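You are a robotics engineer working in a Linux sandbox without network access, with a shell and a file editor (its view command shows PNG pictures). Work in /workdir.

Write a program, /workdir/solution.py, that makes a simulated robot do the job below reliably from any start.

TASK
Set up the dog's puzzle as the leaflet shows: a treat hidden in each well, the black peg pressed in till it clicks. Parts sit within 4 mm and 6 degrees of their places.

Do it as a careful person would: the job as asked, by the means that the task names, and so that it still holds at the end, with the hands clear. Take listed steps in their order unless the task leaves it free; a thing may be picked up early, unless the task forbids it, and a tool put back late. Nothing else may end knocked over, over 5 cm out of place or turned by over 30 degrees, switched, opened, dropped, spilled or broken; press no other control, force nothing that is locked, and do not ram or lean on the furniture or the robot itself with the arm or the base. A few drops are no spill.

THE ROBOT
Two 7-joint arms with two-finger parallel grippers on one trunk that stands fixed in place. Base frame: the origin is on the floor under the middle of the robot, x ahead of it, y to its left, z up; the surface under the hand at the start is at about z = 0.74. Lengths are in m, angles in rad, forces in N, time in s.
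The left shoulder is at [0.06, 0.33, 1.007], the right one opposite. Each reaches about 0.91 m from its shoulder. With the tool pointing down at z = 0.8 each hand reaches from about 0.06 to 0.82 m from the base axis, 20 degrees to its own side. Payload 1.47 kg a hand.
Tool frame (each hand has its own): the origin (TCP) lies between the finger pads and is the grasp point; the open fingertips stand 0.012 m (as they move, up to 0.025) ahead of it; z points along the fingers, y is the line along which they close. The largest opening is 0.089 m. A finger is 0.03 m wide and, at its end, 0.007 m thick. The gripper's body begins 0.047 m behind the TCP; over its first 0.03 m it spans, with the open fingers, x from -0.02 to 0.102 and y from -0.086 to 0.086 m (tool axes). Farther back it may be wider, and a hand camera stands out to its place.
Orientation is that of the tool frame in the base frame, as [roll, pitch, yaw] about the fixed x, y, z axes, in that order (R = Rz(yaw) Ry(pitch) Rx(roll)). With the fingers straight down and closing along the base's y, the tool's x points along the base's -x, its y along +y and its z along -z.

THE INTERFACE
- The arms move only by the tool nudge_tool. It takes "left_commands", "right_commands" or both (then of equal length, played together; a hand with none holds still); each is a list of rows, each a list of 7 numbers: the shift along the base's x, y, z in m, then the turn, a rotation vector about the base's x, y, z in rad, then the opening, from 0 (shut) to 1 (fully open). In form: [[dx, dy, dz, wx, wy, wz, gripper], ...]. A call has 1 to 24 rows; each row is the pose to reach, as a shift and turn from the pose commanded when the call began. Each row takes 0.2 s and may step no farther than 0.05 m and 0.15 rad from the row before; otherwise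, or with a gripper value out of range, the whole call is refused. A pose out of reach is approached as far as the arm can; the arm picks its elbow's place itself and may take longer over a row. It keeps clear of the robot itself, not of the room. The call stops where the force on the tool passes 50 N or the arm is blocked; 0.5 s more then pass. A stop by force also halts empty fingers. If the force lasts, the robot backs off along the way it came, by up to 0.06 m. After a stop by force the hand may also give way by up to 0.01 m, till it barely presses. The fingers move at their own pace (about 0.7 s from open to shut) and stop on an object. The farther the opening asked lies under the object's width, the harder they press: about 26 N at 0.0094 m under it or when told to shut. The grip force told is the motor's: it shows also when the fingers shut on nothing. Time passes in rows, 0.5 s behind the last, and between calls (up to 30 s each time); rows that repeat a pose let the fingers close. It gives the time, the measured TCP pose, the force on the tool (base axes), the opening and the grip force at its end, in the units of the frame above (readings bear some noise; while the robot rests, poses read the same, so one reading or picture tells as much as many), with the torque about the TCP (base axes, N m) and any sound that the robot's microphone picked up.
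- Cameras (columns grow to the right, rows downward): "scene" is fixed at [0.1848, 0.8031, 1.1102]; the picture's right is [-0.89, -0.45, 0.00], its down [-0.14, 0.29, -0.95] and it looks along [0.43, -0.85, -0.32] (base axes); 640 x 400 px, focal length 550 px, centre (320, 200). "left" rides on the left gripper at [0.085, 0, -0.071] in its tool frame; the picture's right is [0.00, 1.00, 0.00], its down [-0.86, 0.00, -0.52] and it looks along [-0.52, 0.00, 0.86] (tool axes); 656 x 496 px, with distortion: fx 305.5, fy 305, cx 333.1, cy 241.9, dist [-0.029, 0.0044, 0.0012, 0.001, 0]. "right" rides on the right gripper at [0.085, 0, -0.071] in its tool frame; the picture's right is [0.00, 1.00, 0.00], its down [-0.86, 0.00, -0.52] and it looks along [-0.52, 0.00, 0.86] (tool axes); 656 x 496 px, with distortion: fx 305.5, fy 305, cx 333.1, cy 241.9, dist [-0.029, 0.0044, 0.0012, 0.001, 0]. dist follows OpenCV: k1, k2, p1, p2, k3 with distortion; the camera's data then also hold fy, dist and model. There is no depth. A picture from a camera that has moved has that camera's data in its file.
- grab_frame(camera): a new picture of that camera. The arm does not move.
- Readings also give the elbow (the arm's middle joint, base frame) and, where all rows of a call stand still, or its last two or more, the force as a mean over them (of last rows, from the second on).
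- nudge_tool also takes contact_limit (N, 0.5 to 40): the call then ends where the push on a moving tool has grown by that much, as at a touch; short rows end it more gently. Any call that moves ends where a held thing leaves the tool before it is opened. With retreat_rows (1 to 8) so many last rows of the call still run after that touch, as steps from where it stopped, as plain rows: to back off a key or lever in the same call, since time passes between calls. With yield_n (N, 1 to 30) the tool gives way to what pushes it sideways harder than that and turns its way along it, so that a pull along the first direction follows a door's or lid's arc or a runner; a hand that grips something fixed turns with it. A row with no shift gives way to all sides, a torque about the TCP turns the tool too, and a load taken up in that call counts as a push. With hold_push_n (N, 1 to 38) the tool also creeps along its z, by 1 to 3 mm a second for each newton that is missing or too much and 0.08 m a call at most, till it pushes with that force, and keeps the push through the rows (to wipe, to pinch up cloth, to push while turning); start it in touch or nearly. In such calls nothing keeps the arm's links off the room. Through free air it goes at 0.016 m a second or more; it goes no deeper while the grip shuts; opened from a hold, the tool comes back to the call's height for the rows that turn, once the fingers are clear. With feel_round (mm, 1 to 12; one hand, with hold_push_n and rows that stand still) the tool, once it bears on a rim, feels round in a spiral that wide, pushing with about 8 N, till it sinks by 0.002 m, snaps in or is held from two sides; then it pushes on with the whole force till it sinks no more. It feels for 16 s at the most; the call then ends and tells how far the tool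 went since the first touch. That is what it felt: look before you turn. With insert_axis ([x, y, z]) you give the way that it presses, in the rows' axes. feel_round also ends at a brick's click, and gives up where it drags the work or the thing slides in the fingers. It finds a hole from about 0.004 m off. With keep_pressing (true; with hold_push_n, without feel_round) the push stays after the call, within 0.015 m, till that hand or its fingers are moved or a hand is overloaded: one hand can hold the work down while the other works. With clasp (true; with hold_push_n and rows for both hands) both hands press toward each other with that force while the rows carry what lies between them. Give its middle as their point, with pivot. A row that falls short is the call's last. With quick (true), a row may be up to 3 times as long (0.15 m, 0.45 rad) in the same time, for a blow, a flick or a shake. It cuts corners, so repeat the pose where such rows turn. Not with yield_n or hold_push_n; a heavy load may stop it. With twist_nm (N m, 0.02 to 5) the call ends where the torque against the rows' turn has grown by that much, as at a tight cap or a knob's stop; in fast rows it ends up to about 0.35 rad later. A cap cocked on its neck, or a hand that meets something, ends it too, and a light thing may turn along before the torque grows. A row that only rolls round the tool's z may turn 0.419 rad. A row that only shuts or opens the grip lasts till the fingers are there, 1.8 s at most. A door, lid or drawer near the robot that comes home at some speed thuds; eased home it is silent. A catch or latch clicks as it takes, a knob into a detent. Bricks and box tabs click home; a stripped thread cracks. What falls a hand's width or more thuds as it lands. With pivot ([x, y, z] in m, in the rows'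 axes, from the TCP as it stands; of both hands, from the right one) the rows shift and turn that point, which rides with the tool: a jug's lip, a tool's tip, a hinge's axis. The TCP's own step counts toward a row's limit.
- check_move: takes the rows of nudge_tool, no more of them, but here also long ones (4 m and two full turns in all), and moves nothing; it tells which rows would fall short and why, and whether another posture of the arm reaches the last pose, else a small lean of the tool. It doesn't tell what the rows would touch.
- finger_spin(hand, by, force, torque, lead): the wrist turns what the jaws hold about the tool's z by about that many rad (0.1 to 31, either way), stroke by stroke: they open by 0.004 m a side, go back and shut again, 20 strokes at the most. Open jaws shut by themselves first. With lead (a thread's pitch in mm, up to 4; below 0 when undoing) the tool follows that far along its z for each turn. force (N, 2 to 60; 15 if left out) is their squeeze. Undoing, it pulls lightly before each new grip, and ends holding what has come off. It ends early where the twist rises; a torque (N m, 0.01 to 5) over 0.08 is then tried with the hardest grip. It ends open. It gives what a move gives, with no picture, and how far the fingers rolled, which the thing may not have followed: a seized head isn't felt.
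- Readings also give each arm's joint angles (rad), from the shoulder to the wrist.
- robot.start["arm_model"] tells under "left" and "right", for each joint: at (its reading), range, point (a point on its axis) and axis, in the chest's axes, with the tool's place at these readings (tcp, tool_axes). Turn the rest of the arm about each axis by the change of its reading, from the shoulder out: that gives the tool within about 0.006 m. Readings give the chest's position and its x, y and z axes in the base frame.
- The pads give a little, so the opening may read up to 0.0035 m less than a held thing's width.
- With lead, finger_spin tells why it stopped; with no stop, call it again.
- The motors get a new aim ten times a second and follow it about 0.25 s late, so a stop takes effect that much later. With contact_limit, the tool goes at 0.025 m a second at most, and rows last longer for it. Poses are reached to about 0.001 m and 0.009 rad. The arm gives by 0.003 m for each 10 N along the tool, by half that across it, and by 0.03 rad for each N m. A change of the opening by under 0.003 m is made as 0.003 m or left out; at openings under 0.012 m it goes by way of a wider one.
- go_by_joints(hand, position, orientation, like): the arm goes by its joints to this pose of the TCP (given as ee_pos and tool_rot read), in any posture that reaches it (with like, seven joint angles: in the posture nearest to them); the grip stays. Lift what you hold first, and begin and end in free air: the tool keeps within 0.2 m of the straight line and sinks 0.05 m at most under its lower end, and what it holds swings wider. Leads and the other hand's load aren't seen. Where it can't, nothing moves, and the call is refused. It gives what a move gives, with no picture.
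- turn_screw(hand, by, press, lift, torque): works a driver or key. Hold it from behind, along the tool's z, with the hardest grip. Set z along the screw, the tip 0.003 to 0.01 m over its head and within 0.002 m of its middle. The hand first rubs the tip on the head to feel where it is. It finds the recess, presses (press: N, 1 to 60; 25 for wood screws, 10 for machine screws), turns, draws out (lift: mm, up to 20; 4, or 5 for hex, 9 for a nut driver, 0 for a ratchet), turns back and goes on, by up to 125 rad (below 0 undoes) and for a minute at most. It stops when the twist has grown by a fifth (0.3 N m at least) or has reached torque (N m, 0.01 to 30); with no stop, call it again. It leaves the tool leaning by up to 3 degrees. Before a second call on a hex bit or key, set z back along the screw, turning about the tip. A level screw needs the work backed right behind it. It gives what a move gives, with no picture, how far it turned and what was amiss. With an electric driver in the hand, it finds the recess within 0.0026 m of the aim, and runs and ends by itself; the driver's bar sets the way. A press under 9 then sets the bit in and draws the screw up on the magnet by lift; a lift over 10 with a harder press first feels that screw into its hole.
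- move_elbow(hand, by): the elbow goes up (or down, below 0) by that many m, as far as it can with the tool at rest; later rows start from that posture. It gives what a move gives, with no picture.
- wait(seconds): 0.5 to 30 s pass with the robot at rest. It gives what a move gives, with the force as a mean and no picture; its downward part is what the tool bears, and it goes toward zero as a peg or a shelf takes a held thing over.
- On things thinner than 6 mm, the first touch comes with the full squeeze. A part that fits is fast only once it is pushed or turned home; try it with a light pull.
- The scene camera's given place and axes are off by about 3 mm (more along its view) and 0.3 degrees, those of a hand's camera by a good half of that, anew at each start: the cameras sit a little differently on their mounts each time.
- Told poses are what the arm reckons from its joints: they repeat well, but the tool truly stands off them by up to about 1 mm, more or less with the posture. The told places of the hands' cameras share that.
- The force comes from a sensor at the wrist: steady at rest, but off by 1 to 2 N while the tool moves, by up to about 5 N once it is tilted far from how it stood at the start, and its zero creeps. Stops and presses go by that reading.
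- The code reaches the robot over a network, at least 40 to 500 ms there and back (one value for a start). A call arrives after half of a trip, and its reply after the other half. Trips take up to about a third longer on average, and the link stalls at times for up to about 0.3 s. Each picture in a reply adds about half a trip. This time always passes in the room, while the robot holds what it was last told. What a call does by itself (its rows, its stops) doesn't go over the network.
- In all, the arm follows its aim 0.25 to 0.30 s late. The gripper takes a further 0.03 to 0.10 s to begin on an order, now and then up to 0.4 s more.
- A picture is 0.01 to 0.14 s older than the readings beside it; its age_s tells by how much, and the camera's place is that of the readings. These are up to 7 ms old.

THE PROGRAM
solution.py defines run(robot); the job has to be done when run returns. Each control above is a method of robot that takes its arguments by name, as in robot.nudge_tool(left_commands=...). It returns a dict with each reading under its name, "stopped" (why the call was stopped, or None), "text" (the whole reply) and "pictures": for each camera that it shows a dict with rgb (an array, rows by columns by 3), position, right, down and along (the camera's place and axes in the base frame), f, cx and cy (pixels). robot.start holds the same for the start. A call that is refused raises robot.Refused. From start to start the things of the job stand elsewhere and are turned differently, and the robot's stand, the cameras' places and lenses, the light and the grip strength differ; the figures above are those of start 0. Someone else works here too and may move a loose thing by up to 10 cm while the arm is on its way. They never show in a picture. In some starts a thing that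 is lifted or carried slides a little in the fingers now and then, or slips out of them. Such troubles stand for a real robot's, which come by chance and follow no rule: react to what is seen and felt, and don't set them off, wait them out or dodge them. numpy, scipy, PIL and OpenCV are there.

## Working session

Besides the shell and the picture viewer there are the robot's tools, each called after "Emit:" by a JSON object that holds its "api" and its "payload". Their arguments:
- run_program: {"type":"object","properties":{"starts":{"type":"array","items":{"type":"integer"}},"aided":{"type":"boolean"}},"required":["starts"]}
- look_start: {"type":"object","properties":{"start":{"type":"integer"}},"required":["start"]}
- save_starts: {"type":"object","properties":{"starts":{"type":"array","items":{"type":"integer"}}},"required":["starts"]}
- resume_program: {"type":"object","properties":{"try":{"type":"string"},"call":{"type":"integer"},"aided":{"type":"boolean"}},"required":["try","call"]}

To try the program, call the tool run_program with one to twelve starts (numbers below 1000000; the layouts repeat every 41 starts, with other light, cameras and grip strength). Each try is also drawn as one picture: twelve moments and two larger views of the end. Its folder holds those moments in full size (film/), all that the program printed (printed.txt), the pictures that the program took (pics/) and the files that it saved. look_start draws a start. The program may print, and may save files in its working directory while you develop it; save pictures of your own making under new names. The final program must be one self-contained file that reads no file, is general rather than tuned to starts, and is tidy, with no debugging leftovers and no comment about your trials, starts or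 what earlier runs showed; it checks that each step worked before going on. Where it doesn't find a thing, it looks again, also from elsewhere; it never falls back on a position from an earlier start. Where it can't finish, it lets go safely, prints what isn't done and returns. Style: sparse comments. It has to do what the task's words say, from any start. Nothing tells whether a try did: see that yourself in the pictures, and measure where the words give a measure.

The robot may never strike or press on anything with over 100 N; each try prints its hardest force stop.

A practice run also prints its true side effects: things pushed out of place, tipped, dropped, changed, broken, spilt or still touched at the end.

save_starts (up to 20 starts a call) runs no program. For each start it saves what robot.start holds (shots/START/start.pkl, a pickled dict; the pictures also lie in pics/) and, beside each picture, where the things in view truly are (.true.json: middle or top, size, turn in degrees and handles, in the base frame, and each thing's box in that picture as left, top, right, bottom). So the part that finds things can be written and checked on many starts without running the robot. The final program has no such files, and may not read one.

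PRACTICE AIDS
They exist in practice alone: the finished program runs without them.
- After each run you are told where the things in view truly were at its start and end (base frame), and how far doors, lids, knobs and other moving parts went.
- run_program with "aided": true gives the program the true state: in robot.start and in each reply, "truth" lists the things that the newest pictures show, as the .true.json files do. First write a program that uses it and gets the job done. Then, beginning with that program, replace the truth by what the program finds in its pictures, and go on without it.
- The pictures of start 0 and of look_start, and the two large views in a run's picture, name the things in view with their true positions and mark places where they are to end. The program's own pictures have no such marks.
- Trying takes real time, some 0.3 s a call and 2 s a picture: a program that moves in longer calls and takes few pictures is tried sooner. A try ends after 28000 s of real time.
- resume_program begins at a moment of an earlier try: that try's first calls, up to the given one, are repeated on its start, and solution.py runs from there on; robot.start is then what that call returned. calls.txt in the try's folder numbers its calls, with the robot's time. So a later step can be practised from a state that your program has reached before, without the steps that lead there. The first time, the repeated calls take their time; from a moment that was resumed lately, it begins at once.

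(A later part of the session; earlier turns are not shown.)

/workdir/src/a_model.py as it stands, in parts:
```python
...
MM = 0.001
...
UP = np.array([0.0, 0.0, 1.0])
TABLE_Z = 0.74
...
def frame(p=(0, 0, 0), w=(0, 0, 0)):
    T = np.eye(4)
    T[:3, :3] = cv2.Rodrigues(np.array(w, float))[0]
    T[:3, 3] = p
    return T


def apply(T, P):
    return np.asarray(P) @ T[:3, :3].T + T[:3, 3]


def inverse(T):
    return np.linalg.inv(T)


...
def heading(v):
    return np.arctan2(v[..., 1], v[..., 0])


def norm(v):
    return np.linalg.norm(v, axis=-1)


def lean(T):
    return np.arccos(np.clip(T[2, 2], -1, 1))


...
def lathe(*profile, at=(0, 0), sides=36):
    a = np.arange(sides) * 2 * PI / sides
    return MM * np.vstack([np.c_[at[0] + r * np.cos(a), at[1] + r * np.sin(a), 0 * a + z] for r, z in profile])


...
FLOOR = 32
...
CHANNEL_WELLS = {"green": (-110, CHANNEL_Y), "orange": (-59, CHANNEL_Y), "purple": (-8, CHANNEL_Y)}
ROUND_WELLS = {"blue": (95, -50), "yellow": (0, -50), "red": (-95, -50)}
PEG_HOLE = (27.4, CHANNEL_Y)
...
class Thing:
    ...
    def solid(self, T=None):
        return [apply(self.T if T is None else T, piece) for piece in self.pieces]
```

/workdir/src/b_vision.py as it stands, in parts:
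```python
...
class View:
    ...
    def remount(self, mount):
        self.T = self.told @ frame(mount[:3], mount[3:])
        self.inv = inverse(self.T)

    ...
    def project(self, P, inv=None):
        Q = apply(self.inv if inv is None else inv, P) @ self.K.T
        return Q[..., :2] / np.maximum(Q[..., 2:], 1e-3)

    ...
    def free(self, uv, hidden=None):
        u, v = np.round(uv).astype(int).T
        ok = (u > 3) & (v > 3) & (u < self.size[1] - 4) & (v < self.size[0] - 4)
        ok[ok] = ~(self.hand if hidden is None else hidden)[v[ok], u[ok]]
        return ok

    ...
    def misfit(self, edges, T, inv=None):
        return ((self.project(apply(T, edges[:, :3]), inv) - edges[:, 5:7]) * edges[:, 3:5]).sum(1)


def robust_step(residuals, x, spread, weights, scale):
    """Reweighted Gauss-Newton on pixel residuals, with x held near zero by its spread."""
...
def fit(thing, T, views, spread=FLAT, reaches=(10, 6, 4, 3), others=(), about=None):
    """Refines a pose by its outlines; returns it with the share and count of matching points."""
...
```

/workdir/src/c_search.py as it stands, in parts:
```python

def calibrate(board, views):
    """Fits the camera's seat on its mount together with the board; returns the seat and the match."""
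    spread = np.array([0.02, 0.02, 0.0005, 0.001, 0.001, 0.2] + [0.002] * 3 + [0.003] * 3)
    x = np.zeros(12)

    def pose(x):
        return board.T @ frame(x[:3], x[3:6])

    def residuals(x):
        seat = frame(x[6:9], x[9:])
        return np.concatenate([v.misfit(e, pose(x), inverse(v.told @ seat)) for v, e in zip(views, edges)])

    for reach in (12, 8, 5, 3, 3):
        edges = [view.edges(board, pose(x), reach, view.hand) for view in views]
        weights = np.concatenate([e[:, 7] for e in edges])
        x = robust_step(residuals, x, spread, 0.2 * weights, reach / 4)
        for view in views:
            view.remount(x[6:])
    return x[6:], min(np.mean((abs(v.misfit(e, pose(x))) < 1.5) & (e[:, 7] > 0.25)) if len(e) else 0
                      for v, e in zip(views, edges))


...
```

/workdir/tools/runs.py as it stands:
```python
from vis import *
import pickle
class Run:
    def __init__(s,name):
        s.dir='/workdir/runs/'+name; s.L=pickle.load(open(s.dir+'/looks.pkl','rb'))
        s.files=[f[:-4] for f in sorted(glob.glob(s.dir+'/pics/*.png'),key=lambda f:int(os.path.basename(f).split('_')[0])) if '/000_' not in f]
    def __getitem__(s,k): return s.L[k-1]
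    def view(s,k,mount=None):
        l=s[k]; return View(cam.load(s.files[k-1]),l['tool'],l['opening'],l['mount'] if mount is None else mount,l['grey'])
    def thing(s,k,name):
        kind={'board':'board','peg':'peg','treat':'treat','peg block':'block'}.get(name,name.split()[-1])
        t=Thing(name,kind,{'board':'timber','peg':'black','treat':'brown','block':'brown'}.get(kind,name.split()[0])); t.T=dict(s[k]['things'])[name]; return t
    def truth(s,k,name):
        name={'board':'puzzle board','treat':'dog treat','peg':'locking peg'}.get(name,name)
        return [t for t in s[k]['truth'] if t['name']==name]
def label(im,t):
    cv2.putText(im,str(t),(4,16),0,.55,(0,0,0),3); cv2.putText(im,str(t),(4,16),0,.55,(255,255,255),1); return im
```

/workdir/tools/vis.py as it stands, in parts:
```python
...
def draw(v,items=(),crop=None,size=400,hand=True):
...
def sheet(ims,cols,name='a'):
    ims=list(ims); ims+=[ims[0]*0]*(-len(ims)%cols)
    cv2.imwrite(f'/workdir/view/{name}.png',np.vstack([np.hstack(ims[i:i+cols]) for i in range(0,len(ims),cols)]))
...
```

```bash
cd /workdir; mkdir -p old/src2; cp src/* old/src2/; cat > tools/caltest.py <<'E'
from runs import *
def calib(board, views, zs=0):
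    spread = np.array([0.02, 0.02, zs, 0, 0, 0.2] + [0.002,0.002,0.003] + [0.003] * 3)
    x = np.zeros(12)
    def pose(x): return board.T @ frame(x[:3], x[3:6])
    def residuals(x):
        seat = frame(x[6:9], x[9:])
        return np.concatenate([v.misfit(e, pose(x), inverse(v.told @ seat)) for v, e in zip(views, edges)])
    for reach in (12, 8, 5, 3, 3):
        edges = [view.edges(board, pose(x), reach, view.hand) for view in views]
        weights = np.concatenate([e[:, 7] for e in edges])
        x = robust_step(residuals, x, spread, 0.2 * weights, reach / 4)
        for view in views: view.remount(x[6:])
    return x[6:], pose(x)
def flat(T): return frame((*T[:2,3],TABLE_Z),UP*heading(T[:3,0]))
for name in sys.argv[1:]:
    R=Run(name); mounts={}
    for side in ('right','left'):
        ks=[k+1 for k,l in enumerate(R.L) if l['side']==side and 'calibrate' in l['chain']]
        b=R.thing(ks[0],'board'); b.T=flat(b.T)
        mounts[side],T=calib(b,[R.view(k,np.zeros(6)) for k in ks])
        tr=R.truth(ks[0],'board')[0]
        print(name,side,mounts[side]*1000,(apply(T,b.middle)-tr['centre'])*1000)
    for k,l in enumerate(R.L,1):
        if not any(w in l['chain'] for w in ('set_down<bring','fill','shift','lock','cover')): continue
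        if not R.truth(k,'board'): continue
        v=R.view(k,mounts[l['side']]); b=R.thing(k,'board')
        oth=[p for n,T_ in l['things'] if n not in('board','leaflet') for p in R.thing(k,n).solid(l['tool']@l['held'] if n==l['load'] else T_)]
        T1,s,c=fit(b,T,[v],(0.004,0.004,0.0007,0.002,0.002,0.02),(10,6,3,3),oth)
        T2,s2,c2=fit(b,T,[v],(0.004,0.004,0,0,0,0.02),(10,6,3,3),oth)
        print(' ',k,l['side'][0],l['chain'][:14].ljust(14),str(l['load'])[:8].ljust(8),'cam %2.0f'%np.degrees(np.arccos(-v.T[2,2])),'%.2f %4d'%(s,c),(apply(T1,b.middle)-tr['centre'])*1000,'lean %.2f'%np.degrees(lean(T1)),'| %.2f'%s2,(apply(T2,b.middle)-tr['centre'])[:2]*1000)
E
cd tools; python caltest.py 007_start1 007_start2
```

```text
007_start1 right [-0.39 -0.14 -1.97  2.03 -0.17  0.12] [0.5  0.56 0.  ]
007_start1 left [ 0.14 -0.55 -0.96  0.21 -1.66 -0.24] [0.57 0.33 0.  ]
  12 l set_down<bring treat    cam 31 0.99  860 [ 0.78 -0.27 -0.39] lean 0.04 | 0.99 [ 0.88 -0.02]
  13 l view_of<fill   None     cam  8 0.98  786 [ 0.91  0.24 -0.02] lean 0.18 | 0.98 [0.88 0.27]
  15 l set_down<bring treat    cam 31 0.95  961 [ 0.35 -0.34 -0.25] lean 0.03 | 0.95 [ 0.52 -0.22]
  16 l view_of<fill   None     cam  8 0.98  815 [0.78 0.17 0.08] lean 0.18 | 0.98 [0.8  0.16]
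  18 l set_down<bring treat    cam 31 0.93 1016 [ 0.62 -0.71  0.1 ] lean 0.09 | 0.92 [ 0.39 -0.7 ]
  19 l view_of<fill   None     cam  8 0.98  918 [0.41 0.26 0.07] lean 0.12 | 0.97 [0.37 0.28]
  21 r set_down<bring green sl cam 31 0.90  682 [-0.16  0.73  0.05] lean 0.12 | 0.91 [-0.27  0.71]
  22 r take<shift     None     cam 31 0.92  808 [-0.29  0.83 -0.11] lean 0.10 | 0.93 [-0.36  0.91]
  23 r shift<slide    None     cam 31 0.94  970 [ 0.11  0.25 -0.58] lean 0.15 | 0.94 [0.07 0.61]
  25 r set_down<bring orange s cam 31 0.91  691 [0.81 0.65 0.47] lean 0.16 | 0.90 [0.74 0.66]
  26 r take<shift     None     cam 31 0.95  891 [0.68 0.85 0.33] lean 0.17 | 0.96 [0.51 0.82]
  27 r shift<slide    None     cam 31 0.98  857 [0.97 0.39 0.14] lean 0.02 | 0.98 [0.95 0.35]
  29 r set_down<bring purple s cam 11 0.93  728 [ 0.74  0.25 -0.13] lean 0.20 | 0.92 [0.79 0.29]
  30 r take<shift     None     cam 31 0.90 1018 [ 0.64 -0.02 -0.23] lean 0.23 | 0.89 [ 0.75 -0.04]
007_start2 right [-0.83 -0.67  1.87 -0.5   1.86  0.25] [ 1.29 -0.08  0.  ]
007_start2 left [-0.34  0.69  5.49  0.42  1.66  0.25] [ 0.67 -0.59  0.  ]
  12 l set_down<bring treat    cam 31 0.98  849 [ 0.5  -0.79 -0.22] lean 0.04 | 0.99 [ 0.64 -0.81]
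  13 l view_of<fill   None     cam  8 0.94  676 [ 0.51 -0.58  0.23] lean 0.04 | 0.94 [ 0.53 -0.56]
  15 l set_down<bring treat    cam 31 0.96  803 [ 0.56 -0.04 -0.16] lean 0.04 | 0.96 [ 0.6  -0.04]
  16 l view_of<fill   None     cam  8 0.95  848 [ 0.42 -0.51 -0.07] lean 0.08 | 0.94 [ 0.43 -0.62]
  18 l set_down<bring treat    cam 21 0.94  929 [ 0.37 -0.8   0.01] lean 0.03 | 0.94 [ 0.37 -0.78]
  19 l view_of<fill   None     cam  8 0.95 1104 [ 0.34 -0.84 -0.08] lean 0.04 | 0.96 [ 0.35 -0.78]
  21 r set_down<bring green sl cam 31 0.95  601 [ 1.36  0.09 -0.39] lean 0.11 | 0.94 [1.47 0.27]
  22 r take<shift     None     cam 31 0.98  694 [ 1.41  0.06 -0.3 ] lean 0.09 | 0.96 [1.48 0.17]
  23 r shift<slide    None     cam 31 0.94 1013 [ 1.26  0.07 -0.66] lean 0.09 | 0.94 [1.34 0.21]
  24 r take<shift     None     cam 31 0.95  897 [ 1.17 -0.37 -0.59] lean 0.08 | 0.95 [ 1.3  -0.21]
  25 r shift<slide    None     cam 31 0.96 1020 [ 1.36  0.09 -0.63] lean 0.08 | 0.95 [1.44 0.24]
  26 r take<shift     None     cam 31 0.95  896 [ 1.   -0.29 -0.51] lean 0.08 | 0.96 [ 1.11 -0.15]
  27 r shift<slide    None     cam 31 0.95 1010 [ 1.32  0.03 -0.72] lean 0.08 | 0.95 [1.4 0.2]
  29 r set_down<bring orange s cam 11 0.93  766 [ 0.66 -0.25 -0.28] lean 0.08 | 0.95 [ 0.62 -0.1 ]
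  30 r take<shift     None     cam 31 0.95  561 [ 0.8  -0.39 -0.47] lean 0.10 | 0.92 [0.61 0.05]
  31 r shift<slide    None     cam 31 0.96 1081 [ 0.71 -0.04 -0.39] lean 0.07 | 0.97 [0.75 0.04]
  33 r set_down<bring purple s cam 31 0.90  568 [ 1.09 -0.2  -0.27] lean 0.07 | 0.92 [ 1.23 -0.22]
  34 r take<shift     None     cam 31 0.97  673 [ 1.36 -0.12 -0.28] lean 0.09 | 0.94 [ 1.48 -0.06]
  35 r shift<slide    None     cam 32 0.96  919 [ 1.08  0.07 -0.4 ] lean 0.06 | 0.95 [ 1.27 -0.02]
  37 r set_down<bring peg      cam 60 0.74  658 [ 1.28 -1.76 -0.58] lean 0.06 | 0.74 [ 1.4  -2.22]
  38 r set_down<bring peg      cam 61 0.66  513 [ 1.25 -1.57 -0.36] lean 0.01 | 0.65 [ 1.25 -1.82]
  39 r set_down<bring peg      cam 61 0.71  553 [ 1.42 -1.51 -0.63] lean 0.04 | 0.66 [ 1.44 -2.04]
  40 r set_down<bring peg      cam 61 0.67  554 [ 1.41 -1.46 -0.52] lean 0.05 | 0.65 [ 1.43 -1.87]
  46 r set_down<bring peg      cam 31 1.00   29 [1.6  1.55 0.13] lean 0.01 | 1.00 [1.68 1.75]
  52 r set_down<bring peg      cam 71 0.56  497 [ 1.2  -1.94 -0.57] lean 0.09 | 0.50 [ 0.91 -2.31]
  53 r set_down<bring peg      cam 71 0.49  402 [ 1.02 -2.06 -0.67] lean 0.11 | 0.40 [ 0.52 -2.4 ]
  60 r set_down<bring peg      cam 68 0.77  624 [ 1.51 -1.15 -0.89] lean 0.07 | 0.71 [ 2.09 -1.74]
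  61 r set_down<bring peg      cam 68 0.57  438 [ 1.12 -1.57 -0.93] lean 0.07 | 0.44 [ 1.43 -2.18]
  62 r set_down<bring peg      cam 68 0.55  431 [ 1.04 -1.26 -0.86] lean 0.07 | 0.46 [ 1.34 -1.82]
  63 r set_down<bring peg      cam 68 0.57  444 [ 1.19 -1.27 -0.82] lean 0.07 | 0.47 [ 1.46 -1.78]
  64 r view_of<lock   None     cam  8 0.93  964 [ 1.35 -0.13  0.11] lean 0.05 | 0.93 [ 1.35 -0.16]
  65 r lock<insist    None     cam 31 0.88  847 [ 1.38 -1.07 -0.33] lean 0.14 | 0.89 [ 1.55 -0.85]
  66 r view_of<lock   None     cam  8 0.94  970 [ 1.44 -0.21 -0.01] lean 0.05 | 0.93 [ 1.44 -0.28]
  68 l set_down<bring treat    cam 31 0.96  518 [ 0.7  -0.96  0.14] lean 0.05 | 0.96 [ 0.64 -0.95]
  69 l view_of<fill   None     cam  8 0.94  655 [ 0.34 -0.68  0.22] lean 0.10 | 0.94 [ 0.33 -0.64]
  71 l set_down<bring treat    cam 31 0.96  666 [ 0.84 -0.73 -0.16] lean 0.09 | 0.96 [ 0.89 -0.75]
  72 l view_of<fill   None     cam  8 0.95  837 [ 0.52 -0.77  0.07] lean 0.02 | 0.95 [ 0.53 -0.78]
  74 l set_down<bring treat    cam 31 1.00  529 [ 0.86 -0.33  0.08] lean 0.05 | 1.00 [ 0.89 -0.34]
  75 l view_of<fill   None     cam  8 0.97  620 [ 0.44 -0.84  0.03] lean 0.07 | 0.97 [ 0.44 -0.85]
  77 l set_down<bring blue lid cam 31 0.92  487 [ 0.87 -0.42 -0.07] lean 0.03 | 0.92 [ 0.9  -0.41]
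  78 l cover<insist   None     cam 31 0.97  599 [ 0.99 -0.54 -0.32] lean 0.02 | 0.97 [ 1.03 -0.44]
  80 r set_down<bring blue lid cam 30 0.87  806 [ 1.53 -1.11  0.14] lean 0.05 | 0.87 [ 1.57 -1.04]
  81 r cover<insist   None     cam 29 0.95  973 [ 1.51 -0.68  0.15] lean 0.09 | 0.95 [ 1.53 -0.59]
  83 r set_down<bring blue lid cam 24 0.92  740 [ 1.33 -0.62  0.12] lean 0.05 | 0.92 [ 1.35 -0.56]
  84 r set_down<bring blue lid cam 24 0.95  647 [ 1.27 -0.97  0.26] lean 0.06 | 0.95 [ 1.3  -0.87]
  85 r set_down<bring blue lid cam 24 0.95  645 [ 1.3  -1.02  0.28] lean 0.06 | 0.94 [ 1.33 -0.89]
  86 r set_down<bring blue lid cam 24 0.95  645 [ 1.32 -1.    0.31] lean 0.07 | 0.94 [ 1.35 -0.87]
```

```bash
cd /workdir/tools; cat > t1.py <<'E'
from runs import *
R=Run('007_start2'); m=np.array([-0.83,-0.67,1.87,-0.5,1.86,0.25])*1e-3
ims=[]
for k in (37,38,60,64):
    l=R[k]; v=R.view(k,m); b=R.thing(k,'board'); T=frame((.5543,-.0851,.74),UP*heading(b.T[:3,0]))
    oth=[p for n,T_ in l['things'] if n not in('board','leaflet') for p in R.thing(k,n).solid(l['tool']@l['held'] if n==l['load'] else T_)]
    T1,s,c=fit(b,T,[v],(0.004,0.004,0.0007,0.002,0.002,0.02),(10,6,3,3),oth)
    h=Thing('h','peg','black'); h.outlines=[('black',1,[lathe((r,FLOOR),at=PEG_HOLE)]) for r in (7,11)]
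    items=[(b,T1),(h,T1)]
    if l['load']:
        p=R.thing(k,'peg'); items.append((p,l['tool']@l['held']))
    c=v.project(apply(T1,MM*np.array([*PEG_HOLE,FLOOR+15])))
    ims.append(label(draw(v,items,(c,130),640,False),k))
sheet(ims,2)
E
python t1.py
```

```text
(no output)
```

View /workdir/view/a.png

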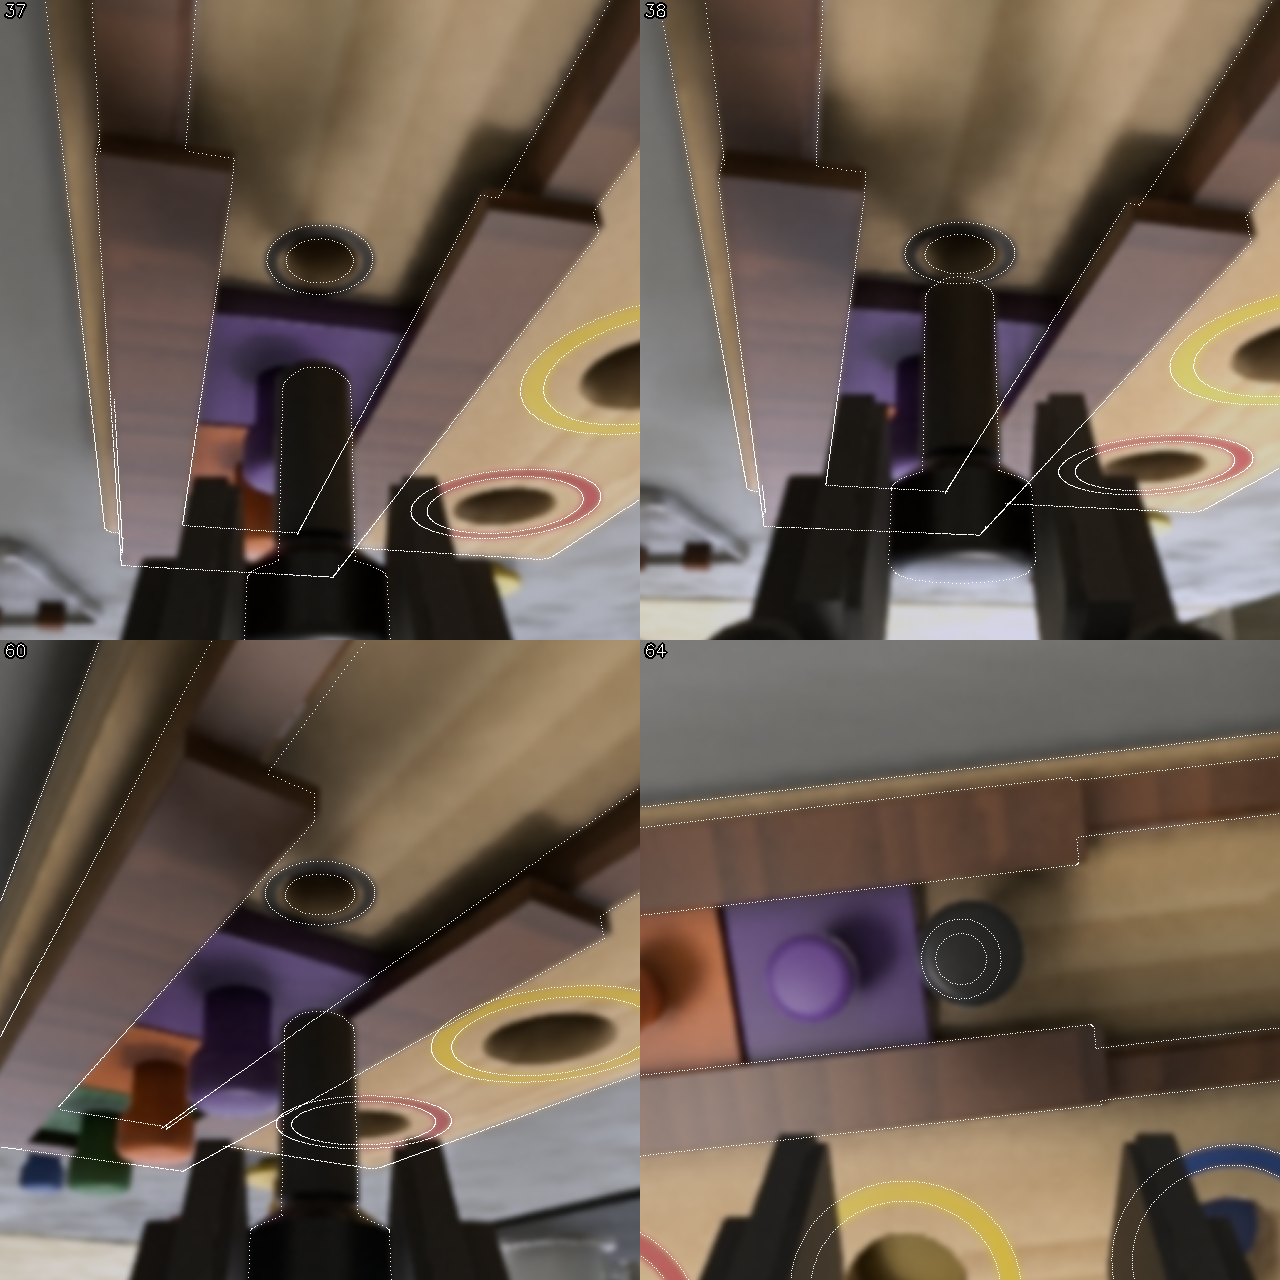

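```bash
cd /workdir; grep -n -i -A32 'LOOK 63' runs/007_start2/printed.txt | cut -c1-200; cat > solution.py <<'E'
import numpy as np
def show(r):
    print('\n'.join(l for l in r['text'].split('\n') if not l.startswith(('left_','chest','right_joint','right_elbow','right_tool'))))
    print({k:v for k,v in r.items() if not k.startswith(('left','right','chest','text','pict','truth'))}); print()
def run(robot):
    show(robot.start)
    r=robot.nudge_tool(right_commands=[[0,0,-0.002*i,0,0,0,0] for i in range(1,9)],contact_limit=4); show(r)
    r=robot.nudge_tool(right_commands=[[0,0,0,0,0,0,0]]*3,hold_push_n=18,feel_round=5,insert_axis=[0,0,-1]); show(r)
    r=robot.nudge_tool(right_commands=[[0,0,0,0,0,0,0]]*2); show(r)
    r=robot.nudge_tool(right_commands=[[0,0,0,0,0,0,0.35]]*2); show(r)
    r=robot.nudge_tool(right_commands=[[0,0,0.015*i,0,0,0,0.35] for i in range(1,5)]); show(r)
    robot.grab_frame(camera='right')
E
```

```text
388:#286 LOOK 63 right set_down<bring
389-    sight_load (0.56 88) grip [-7.1   0.41 19.3 ] axis [-0.61  0.02 -0.79] peg [ 600.18 -117.13  806.33] yaw 121.3 lean 0.8 | err [ 1.18 -1.13 -1.67] yaw -89.0 tilt 4
390-    track_board (0.57 445) board [554.94 -87.61 763.  ] yaw -90.9 lean 0.0 | err [ 1.94 -2.61 -0.  ] yaw -91.0 tilt 0
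391-#287 t500 r set_down<bring  [ 608.7 -130.6  832.2] F [-1.8, -1.0, 0.7] op 23.7 
392-#288 t502 r set_down<bring {'contact_limit': 4} [ 608.9 -130.6  818.1] F [-2.0, -0.8, 1.7] op 23.7 {'stopped': 'stopped in row 10 (right hand): the force on the tool changed by as much as was aske
393-#289 t504 r grip<set_down  [ 608.9 -130.6  818.2] F [-1.9, -0.8, 0.9] op 23.7 
394-#290 t505 r grip<release  [ 608.9 -130.6  818.2] F [-1.8, -1.0, 0.8] op 28.5 
395-#291 t507 r rise<release  [ 609.1 -130.3  877.7] F [-1.7, -1.1, 0.7] op 28.5 
396-#292 t510 r view_of<lock  [ 551.5 -110.3  885.3] F [-0.1, -0.8, 0.7] op 44.4 
397-#293 LOOK 64 right view_of<lock
398-#294 t512 r lock<insist  [ 600.  -115.7  844.6] F [-0.2, -0.9, -0.1] op 0.0 
399-#295 t514 r straighten<lock {'hand': 'right'} [ 600.3 -115.9  844.7] F [-0.3, -0.8, -0.3] op 0.0 
400-#296 LOOK 65 right lock<insist
401-#297 t515 r lock<insist {'contact_limit': 3} [ 600.4 -114.9  840.8] F [0.0, -0.9, 0.7] op 0.0 {'stopped': 'stopped in row 4 (right hand): the force on the tool changed by as much as was asked'}
402-#298 t516 r lock<insist  [ 600.1 -115.9  840.9] F [-0.2, -0.6, 2.3] op 0.0 
403-#299 t517 r lock<insist  [ 600.4 -115.4  840.4] F [-0.4, -0.5, 3.5] op 0.0 
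404-#300 t518 r lock<insist  [ 600.8 -114.9  839.6] F [-0.7, -0.5, 5.4] op 0.0 
405-#301 t519 r lock<insist  [ 600.7 -115.   839.4] F [-0.9, -0.1, 6.1] op 0.0 
406-#302 t520 r lock<insist  [ 601.4 -114.4  839.1] F [-1.5, -0.8, 8.5] op 0.0 
407-#303 t521 r lock<insist  [ 599.5 -115.3  834.3] F [-0.6, 0.3, 3.5] op 0.0 
408-#304 t522 r lock<insist  [ 599.8 -115.1  834. ] F [-2.3, -0.2, 5.6] op 0.0 
409-#305 t523 r lock<insist  [ 600.3 -114.4  833.8] F [-3.2, -0.2, 8.5] op 0.0 
410-#306 t524 r lock<insist  [ 600.3 -114.2  833.8] F [-2.6, -0.3, 9.6] op 0.0 
411-#307 t525 r lock<insist  [ 600.4 -114.   833.6] F [-3.6, -0.7, 12.5] op 0.0 
412-#308 t527 r rise<lock  [ 600.3 -115.5  888.3] F [-0.3, -0.8, -0.3] op 0.0 
413-#309 t529 r view_of<lock  [ 551.5 -109.2  885.4] F [0.0, -0.6, 0.5] op 45.3 
414-#310 LOOK 66 right view_of<lock
415-    plan left treat cost 0.95 [0.76 0.26 0.78 0.48 0.   0.  ]
416-#311 t533 r park<take  [ 359.7 -460.4  999.8] F [0.2, -0.7, 0.0] op 45.3 
417-#312 t537 l take<bring  [755.8 259.4 826.6] F [0.2, 0.3, -0.4] op 27.9 
418-#313 LOOK 67 left take<bring
419-    sight [0.91] treat [755.28 258.25 752.05] yaw 27.5 lean 0.0 | err [ 1.28 -0.75  0.05] yaw -62.0 tilt 0
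420-#314 t538 l take<bring  [755.7 259.  799.6] F [1.0, 0.0, -0.8] op 27.9 
```

Emit:
{"api": "resume_program", "payload": {"try": "007_start2", "call": 173, "aided": true}}

```text
start 2: the program ran to its end; ended at 321 s after 6 calls; force stops 0; side effects: none; picture: runs/008_start2/film.png
truly, at the start (base frame, m): puzzle board middle [0.553, -0.085, 0.763], turned -91.0 degrees; dog treat middle [0.698, 0.291, 0.752], turned -90.0 degrees; dog treat middle [0.71, 0.247, 0.752], turned -83.0 degrees; dog treat middle [0.721, 0.204, 0.752], turned -76.0 degrees; dog treat middle [0.743, 0.302, 0.752], turned -69.0 degrees; dog treat middle [0.754, 0.259, 0.752], turned -62.0 degrees; dog treat middle [0.766, 0.215, 0.752], turned -55.0 degrees; blue lid middle [0.594, 0.157, 0.759], turned 113.0 degrees; red lid middle [0.43, 0.359, 0.759], turned -169.0 degrees; yellow lid middle [0.447, 0.181, 0.759], turned -119.0 degrees; orange slider middle [0.829, -0.395, 0.757], turned -39.0 degrees; purple slider middle [0.436, -0.405, 0.757], turned -59.0 degrees; green slider middle [0.714, -0.194, 0.757], turned -159.0 degrees; locking peg middle [0.567, -0.348, 0.75], turned 2.0 degrees
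truly, at the end (base frame, m): puzzle board middle [0.553, -0.085, 0.763], turned -91.0 degrees; dog treat middle [0.698, 0.291, 0.752], turned -90.0 degrees; dog treat middle [0.597, -0.025, 0.755], turned -90.0 degrees; dog treat middle [0.601, 0.024, 0.755], turned -91.0 degrees; dog treat middle [0.743, 0.302, 0.752], turned -69.0 degrees; dog treat middle [0.754, 0.259, 0.752], turned -62.0 degrees; dog treat middle [0.598, -0.078, 0.755], turned -91.0 degrees; blue lid middle [0.594, 0.157, 0.759], turned 113.0 degrees; red lid middle [0.43, 0.359, 0.759], turned -169.0 degrees; yellow lid middle [0.447, 0.181, 0.759], turned -119.0 degrees; orange slider middle [0.599, -0.026, 0.789], turned 90.0 degrees; purple slider middle [0.598, -0.077, 0.789], turned -91.0 degrees; green slider middle [0.6, 0.025, 0.789], turned -91.0 degrees; locking peg middle [0.597, -0.114, 0.783], turned -105.0 degrees; peg block middle [0.707, -0.323, 0.749], turned -90.0 degrees; leaflet middle [0.934, -0.04, 0.873], turned -88.0 degrees
0, 0.0018, -0.0005], [0.0018, 1.0, 0.0023], [0.0005, 0.0023, -1.0]]}}}

time: 313.2
right_ee_pos: [0.6012, -0.1306, 0.8267]
right_force: [-1.7, 1.2, 1.5]
right_torque: [0.1, -0.25, -0.14]
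right_opening: 0.0237
right_grip_force: 28.1
right joints allow a turn about the tool's z of: [1.92, -5.236]
stopped in row 6 (right hand): the force on the tool changed by as much as was asked; the commanded pose now lies on the row's line, as far along as the tool got
{'stopped': "stopped in row 6 (right hand): the force on the tool changed by as much as was asked; the commanded pose now lies on the row's line, as far along as the tool got", 'time': 313.2, 'stopped in row 6 (right hand)': "the force on the tool changed by as much as was asked; the commanded pose now lies on the row's line, as far along as the tool got"}

time: 316.9
right_ee_pos: [0.6003, -0.1312, 0.8139]
right_force: [-2.6, -0.1, 1.7]
right_mean force: [-3.79, -0.39, 8.67]
right_torque: [0.04, -0.36, -0.21]
right_opening: 0.0237
right_grip_force: 28.1
right joints allow a turn about the tool's z of: [1.92, -5.236]
the right tool went since the first touch: [-0.001, -0.0003, -0.0128]
stopped in row 3 (right hand): it sank and bears again, or is held from two sides; the commanded pose is now the measured one
{'stopped': 'stopped in row 3 (right hand): it sank and bears again, or is held from two sides; the commanded pose is now the measured one', 'time': 316.9, 'the right tool went since the first touch': [-0.001, -0.0003, -0.0128], 'stopped in row 3 (right hand)': 'it sank and bears again, or is held from two sides; the commanded pose is now the measured one'}

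time: 317.9
right_ee_pos: [0.6003, -0.1312, 0.8139]
right_force: [-2.9, -0.6, 1.6]
right_mean force: [-2.8, -0.45, 1.76]
right_torque: [0.03, -0.34, -0.2]
right_opening: 0.0237
right_grip_force: 27.9
right joints allow a turn about the tool's z of: [1.92, -5.236]
{'stopped': None, 'time': 317.9}

time: 319.1
right_ee_pos: [0.6012, -0.1317, 0.8145]
right_force: [-2.3, -1.6, 3.7]
right_mean force: [-2.83, -1.15, 2.75]
right_torque: [0.01, -0.28, -0.16]
right_opening: 0.0315
right_grip_force: 0.1
right joints allow a turn about the tool's z of: [1.92, -5.236]
{'stopped': None, 'time': 319.1}

time: 320.5
right_ee_pos: [0.6009, -0.1312, 0.8738]
right_force: [-1.6, -1.0, 1.0]
right_torque: [0.05, -0.27, -0.15]
right_opening: 0.0315
right_grip_force: 0.1
right joints allow a turn about the tool's z of: [1.745, -5.236]
{'stopped': None, 'time': 320.5}
```

```bash
cd /workdir; cat > solution.py <<'E'
import numpy as np
def show(r):
    print(' | '.join(l for l in r['text'].split('\n') if not l.startswith(('left_','chest','right_joint','right joints','right_elbow','right_tool','right_torque','right_grip','right_open'))))
def run(robot):
    for i in range(16):
        r=robot.nudge_tool(right_commands=[[0,0,-0.0015,0,0,0,0]]*2); show(r)
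        if r['right_force'][2]>36: break
    r=robot.nudge_tool(right_commands=[[0,0,0.015*i,0,0,0,0] for i in range(1,5)]); show(r)
    robot.grab_frame(camera='right')
E
```

```text
(no output)
```

Emit:
{"api": "resume_program", "payload": {"try": "007_start2", "call": 300, "aided": true}}

```text
start 2: the program ran to its end; ended at 539 s after 18 calls; force stops 0; side effects: none; picture: runs/009_start2/film.png
truly, at the start (base frame, m): puzzle board middle [0.553, -0.085, 0.763], turned -91.0 degrees; dog treat middle [0.698, 0.291, 0.752], turned -90.0 degrees; dog treat middle [0.71, 0.247, 0.752], turned -83.0 degrees; dog treat middle [0.721, 0.204, 0.752], turned -76.0 degrees; dog treat middle [0.743, 0.302, 0.752], turned -69.0 degrees; dog treat middle [0.754, 0.259, 0.752], turned -62.0 degrees; dog treat middle [0.766, 0.215, 0.752], turned -55.0 degrees; blue lid middle [0.594, 0.157, 0.759], turned 113.0 degrees; red lid middle [0.43, 0.359, 0.759], turned -169.0 degrees; yellow lid middle [0.447, 0.181, 0.759], turned -119.0 degrees; orange slider middle [0.829, -0.395, 0.757], turned -39.0 degrees; purple slider middle [0.436, -0.405, 0.757], turned -59.0 degrees; green slider middle [0.714, -0.194, 0.757], turned -159.0 degrees; locking peg middle [0.567, -0.348, 0.75], turned 2.0 degrees
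truly, at the end (base frame, m): puzzle board middle [0.555, -0.085, 0.763], turned -90.0 degrees; dog treat middle [0.698, 0.291, 0.752], turned -90.0 degrees; dog treat middle [0.743, 0.302, 0.752], turned -69.0 degrees; dog treat middle [0.754, 0.259, 0.752], turned -62.0 degrees; blue lid middle [0.594, 0.157, 0.759], turned 113.0 degrees; red lid middle [0.43, 0.359, 0.759], turned -169.0 degrees; yellow lid middle [0.447, 0.181, 0.759], turned -119.0 degrees; orange slider middle [0.6, -0.025, 0.789], turned 90.0 degrees; purple slider middle [0.6, -0.076, 0.789], turned -90.0 degrees; green slider middle [0.601, 0.026, 0.789], turned -90.0 degrees; locking peg middle [0.527, -0.421, 0.75], turned 78.0 degrees; peg block middle [0.707, -0.323, 0.749], turned -90.0 degrees; leaflet middle [0.934, -0.04, 0.873], turned -88.0 degrees; treat dish middle [0.732, 0.253, 0.746], turned -75.0 degrees
time: 522.5 | right_ee_pos: [0.6001, -0.1158, 0.8036] | right_force: [-0.1, -1.0, -0.1]
time: 523.5 | right_ee_pos: [0.6002, -0.116, 0.8016] | right_force: [0.0, -0.8, 0.0]
time: 524.5 | right_ee_pos: [0.6002, -0.116, 0.8009] | right_force: [0.0, -0.8, 0.1]
time: 525.6 | right_ee_pos: [0.6001, -0.1159, 0.7989] | right_force: [-0.2, -0.7, 0.2]
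time: 526.6 | right_ee_pos: [0.6001, -0.116, 0.7976] | right_force: [-0.1, -0.5, 0.0]
time: 527.6 | right_ee_pos: [0.6002, -0.1158, 0.7967] | right_force: [-0.6, -0.8, 1.8]
time: 528.7 | right_ee_pos: [0.6002, -0.1157, 0.7966] | right_force: [-1.8, -1.2, 4.1]
time: 529.7 | right_ee_pos: [0.6002, -0.1157, 0.7966] | right_force: [-2.9, -1.6, 5.8]
time: 530.7 | right_ee_pos: [0.6002, -0.1157, 0.7966] | right_force: [-4.8, -2.5, 9.4]
time: 531.7 | right_ee_pos: [0.6002, -0.1157, 0.7966] | right_force: [-5.8, -2.9, 11.2]
time: 532.7 | right_ee_pos: [0.6004, -0.1156, 0.7966] | right_force: [-6.7, -3.3, 14.0]
time: 533.7 | right_ee_pos: [0.6005, -0.1156, 0.7966] | right_force: [-6.4, -3.1, 15.4]
time: 534.7 | right_ee_pos: [0.6005, -0.1156, 0.7966] | right_force: [-8.3, -3.8, 18.8]
time: 535.7 | right_ee_pos: [0.6006, -0.1155, 0.7966] | right_force: [-9.1, -4.2, 20.4]
time: 536.7 | right_ee_pos: [0.6013, -0.1156, 0.7967] | right_force: [-10.0, -4.8, 23.5]
time: 537.7 | right_ee_pos: [0.6022, -0.1151, 0.7966] | right_force: [-10.8, -5.0, 25.2]
time: 539.1 | right_ee_pos: [0.5996, -0.1161, 0.8404] | right_force: [-0.1, -0.7, 0.0]
```

View /workdir/start0/pics/000_right.png

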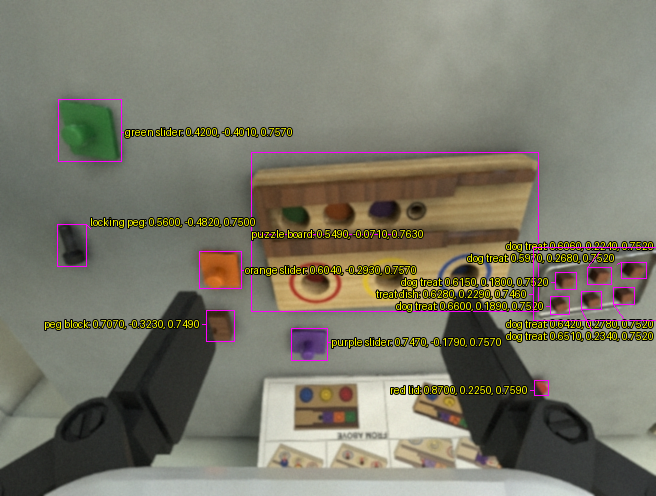

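```bash
cd /workdir; cat > solution.py <<'E'
import numpy as np
def show(r):
    print(' | '.join(l[:110] for l in r['text'].split('\n') if not l.startswith(('left_','chest','right_joint','right joints','right_elbow','right_tool','right_torque','right_grip','right_open'))), [ (t['centre'],t['tilt']) for t in r.get('truth',[]) if t['name']=='locking peg'])
def run(robot):
    r=robot.nudge_tool(right_commands=[[0,0,-0.002*i,0,0,0,0] for i in range(1,9)],contact_limit=4); show(r)
    r=robot.nudge_tool(right_commands=[[0,0,0,0,0,0,0]]*3,hold_push_n=8,feel_round=5,insert_axis=[0,0,-1]); show(r)
    show(robot.grab_frame(camera='right'))
    for f in (12,18,24,30,36):
        r=robot.nudge_tool(right_commands=[[0,0,0,0,0,0,0]]*8,hold_push_n=f,insert_axis=[0,0,-1],yield_n=2); show(r)
        show(robot.grab_frame(camera='right'))
    r=robot.nudge_tool(right_commands=[[0,0,0,0,0,0,0.35]]*2); show(r)
    r=robot.nudge_tool(right_commands=[[0,0,0.015*i,0,0,0,0.35] for i in range(1,5)]); show(r)
    robot.grab_frame(camera='right')
E
```

```text
(no output)
```

Emit:
{"api": "resume_program", "payload": {"try": "007_start2", "call": 173, "aided": true}}

```text
start 2: the program ran to its end; ended at 333 s after 16 calls; force stops 0; side effects: none; picture: runs/010_start2/film.png
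truly, at the start (base frame, m): puzzle board middle [0.553, -0.085, 0.763], turned -91.0 degrees; dog treat middle [0.698, 0.291, 0.752], turned -90.0 degrees; dog treat middle [0.71, 0.247, 0.752], turned -83.0 degrees; dog treat middle [0.721, 0.204, 0.752], turned -76.0 degrees; dog treat middle [0.743, 0.302, 0.752], turned -69.0 degrees; dog treat middle [0.754, 0.259, 0.752], turned -62.0 degrees; dog treat middle [0.766, 0.215, 0.752], turned -55.0 degrees; blue lid middle [0.594, 0.157, 0.759], turned 113.0 degrees; red lid middle [0.43, 0.359, 0.759], turned -169.0 degrees; yellow lid middle [0.447, 0.181, 0.759], turned -119.0 degrees; orange slider middle [0.829, -0.395, 0.757], turned -39.0 degrees; purple slider middle [0.436, -0.405, 0.757], turned -59.0 degrees; green slider middle [0.714, -0.194, 0.757], turned -159.0 degrees; locking peg middle [0.567, -0.348, 0.75], turned 2.0 degrees
truly, at the end (base frame, m): puzzle board middle [0.549, -0.087, 0.763], turned -92.0 degrees; dog treat middle [0.698, 0.291, 0.752], turned -90.0 degrees; dog treat middle [0.743, 0.302, 0.752], turned -69.0 degrees; dog treat middle [0.754, 0.259, 0.752], turned -62.0 degrees; blue lid middle [0.594, 0.157, 0.759], turned 113.0 degrees; red lid middle [0.43, 0.359, 0.759], turned -169.0 degrees; yellow lid middle [0.447, 0.181, 0.759], turned -119.0 degrees; orange slider middle [0.596, -0.03, 0.789], turned 88.0 degrees; purple slider middle [0.594, -0.08, 0.789], turned -92.0 degrees; green slider middle [0.598, 0.021, 0.789], turned -92.0 degrees; locking peg middle [0.593, -0.116, 0.774], turned -108.0 degrees; peg block middle [0.707, -0.323, 0.749], turned -90.0 degrees; leaflet middle [0.934, -0.04, 0.873], turned -88.0 degrees; treat dish middle [0.732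, 0.253, 0.746], turned -75.0 degrees
time: 313.2 | right_ee_pos: [0.6012, -0.1306, 0.8267] | right_force: [-1.7, 1.2, 1.5] | stopped in row 6 (right hand): the force on the tool changed by as much as was asked; the commanded pose now l [([0.598, -0.114, 0.796], 1)]
time: 317.3 | right_ee_pos: [0.6008, -0.1311, 0.8145] | right_force: [-1.3, -0.3, 2.1] | right_mean force: [-2.66, -0.22, 6.42] | the right tool went since the first touch: [-0.0006, -0.0002, -0.0122] | stopped in row 3 (right hand): it sank and bears again, or is held from two sides; the commanded pose is now t [([0.597, -0.114, 0.783], 3)]
taken [([0.597, -0.114, 0.783], 3)]
time: 319.6 | right_ee_pos: [0.6004, -0.1312, 0.814] | right_force: [-4.3, -1.4, 12.8] | right_mean force: [-4.38, -1.59, 10.45] [([0.597, -0.114, 0.783], 3)]
taken [([0.597, -0.114, 0.783], 3)]
time: 322.0 | right_ee_pos: [0.6003, -0.1312, 0.8138] | right_force: [-3.3, -1.8, 18.4] | right_mean force: [-4.06, -1.69, 17.03] [([0.597, -0.114, 0.783], 3)]
taken [([0.597, -0.114, 0.783], 3)]
time: 324.3 | right_ee_pos: [0.6, -0.1313, 0.8135] | right_force: [-2.5, -0.3, 23.9] | right_mean force: [-3.59, -1.41, 22.78] [([0.597, -0.114, 0.783], 4)]
taken [([0.597, -0.114, 0.783], 4)]
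time: 326.6 | right_ee_pos: [0.5998, -0.1311, 0.8126] | right_force: [-4.0, -1.4, 29.4] | right_mean force: [-4.19, -1.61, 28.97] [([0.597, -0.114, 0.782], 3)]
taken [([0.597, -0.114, 0.782], 3)]
time: 329.0 | right_ee_pos: [0.5993, -0.1301, 0.8036] | right_force: [-6.2, -1.3, 37.5] | right_mean force: [-4.26, -0.28, 31.43] | heard: snap [([0.597, -0.113, 0.773], 2)]
taken [([0.597, -0.113, 0.773], 2)]
time: 331.2 | right_ee_pos: [0.5971, -0.13, 0.8033] | right_force: [-5.4, -1.7, 2.7] | right_mean force: [-4.6, -1.48, 2.55] [([0.597, -0.113, 0.773], 3)]
time: 333.2 | right_ee_pos: [0.5916, -0.1326, 0.8412] | right_force: [-1.4, -0.7, 1.1] [([0.593, -0.116, 0.774], 2)]
```

```bash
cd /workdir/tools; cat > t2.py <<'E'
from runs import *
def flat(T): return frame((*T[:2,3],TABLE_Z),UP*heading(T[:3,0]))
ims=[]
W={**CHANNEL_WELLS,**ROUND_WELLS}
for name in ('007_start0','007_start1','007_start2'):
    R=Run(name)
    for k,l in enumerate(R.L,1):
        if l['chain']!='view_of<fill': continue
        v=R.view(k); b=R.thing(k,'board'); T=fit(b,b.T,[v],(0.004,0.004,0.002,0.002,0.002,0.02),(10,6,3,3))[0]
        eye=apply(inverse(T),v.T[:3,3])
        for c,at in W.items():
            d=eye-MM*np.array([*at,FLOOR]); ang=np.degrees(np.arctan2(norm(d[:2]),d[2]))
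            uv=v.project(apply(T,MM*np.array([[*at,20]])))
            if ang<26 and v.free(uv)[0] and not(c in CHANNEL_WELLS and k>40):
                ims.append(label(draw(v,[],(uv[0],42),180,False),'%s %s %d %.0f'%(name[-1],c,k,ang)))
sheet(ims,7)
E
python t2.py
```

```text
(no output)
```

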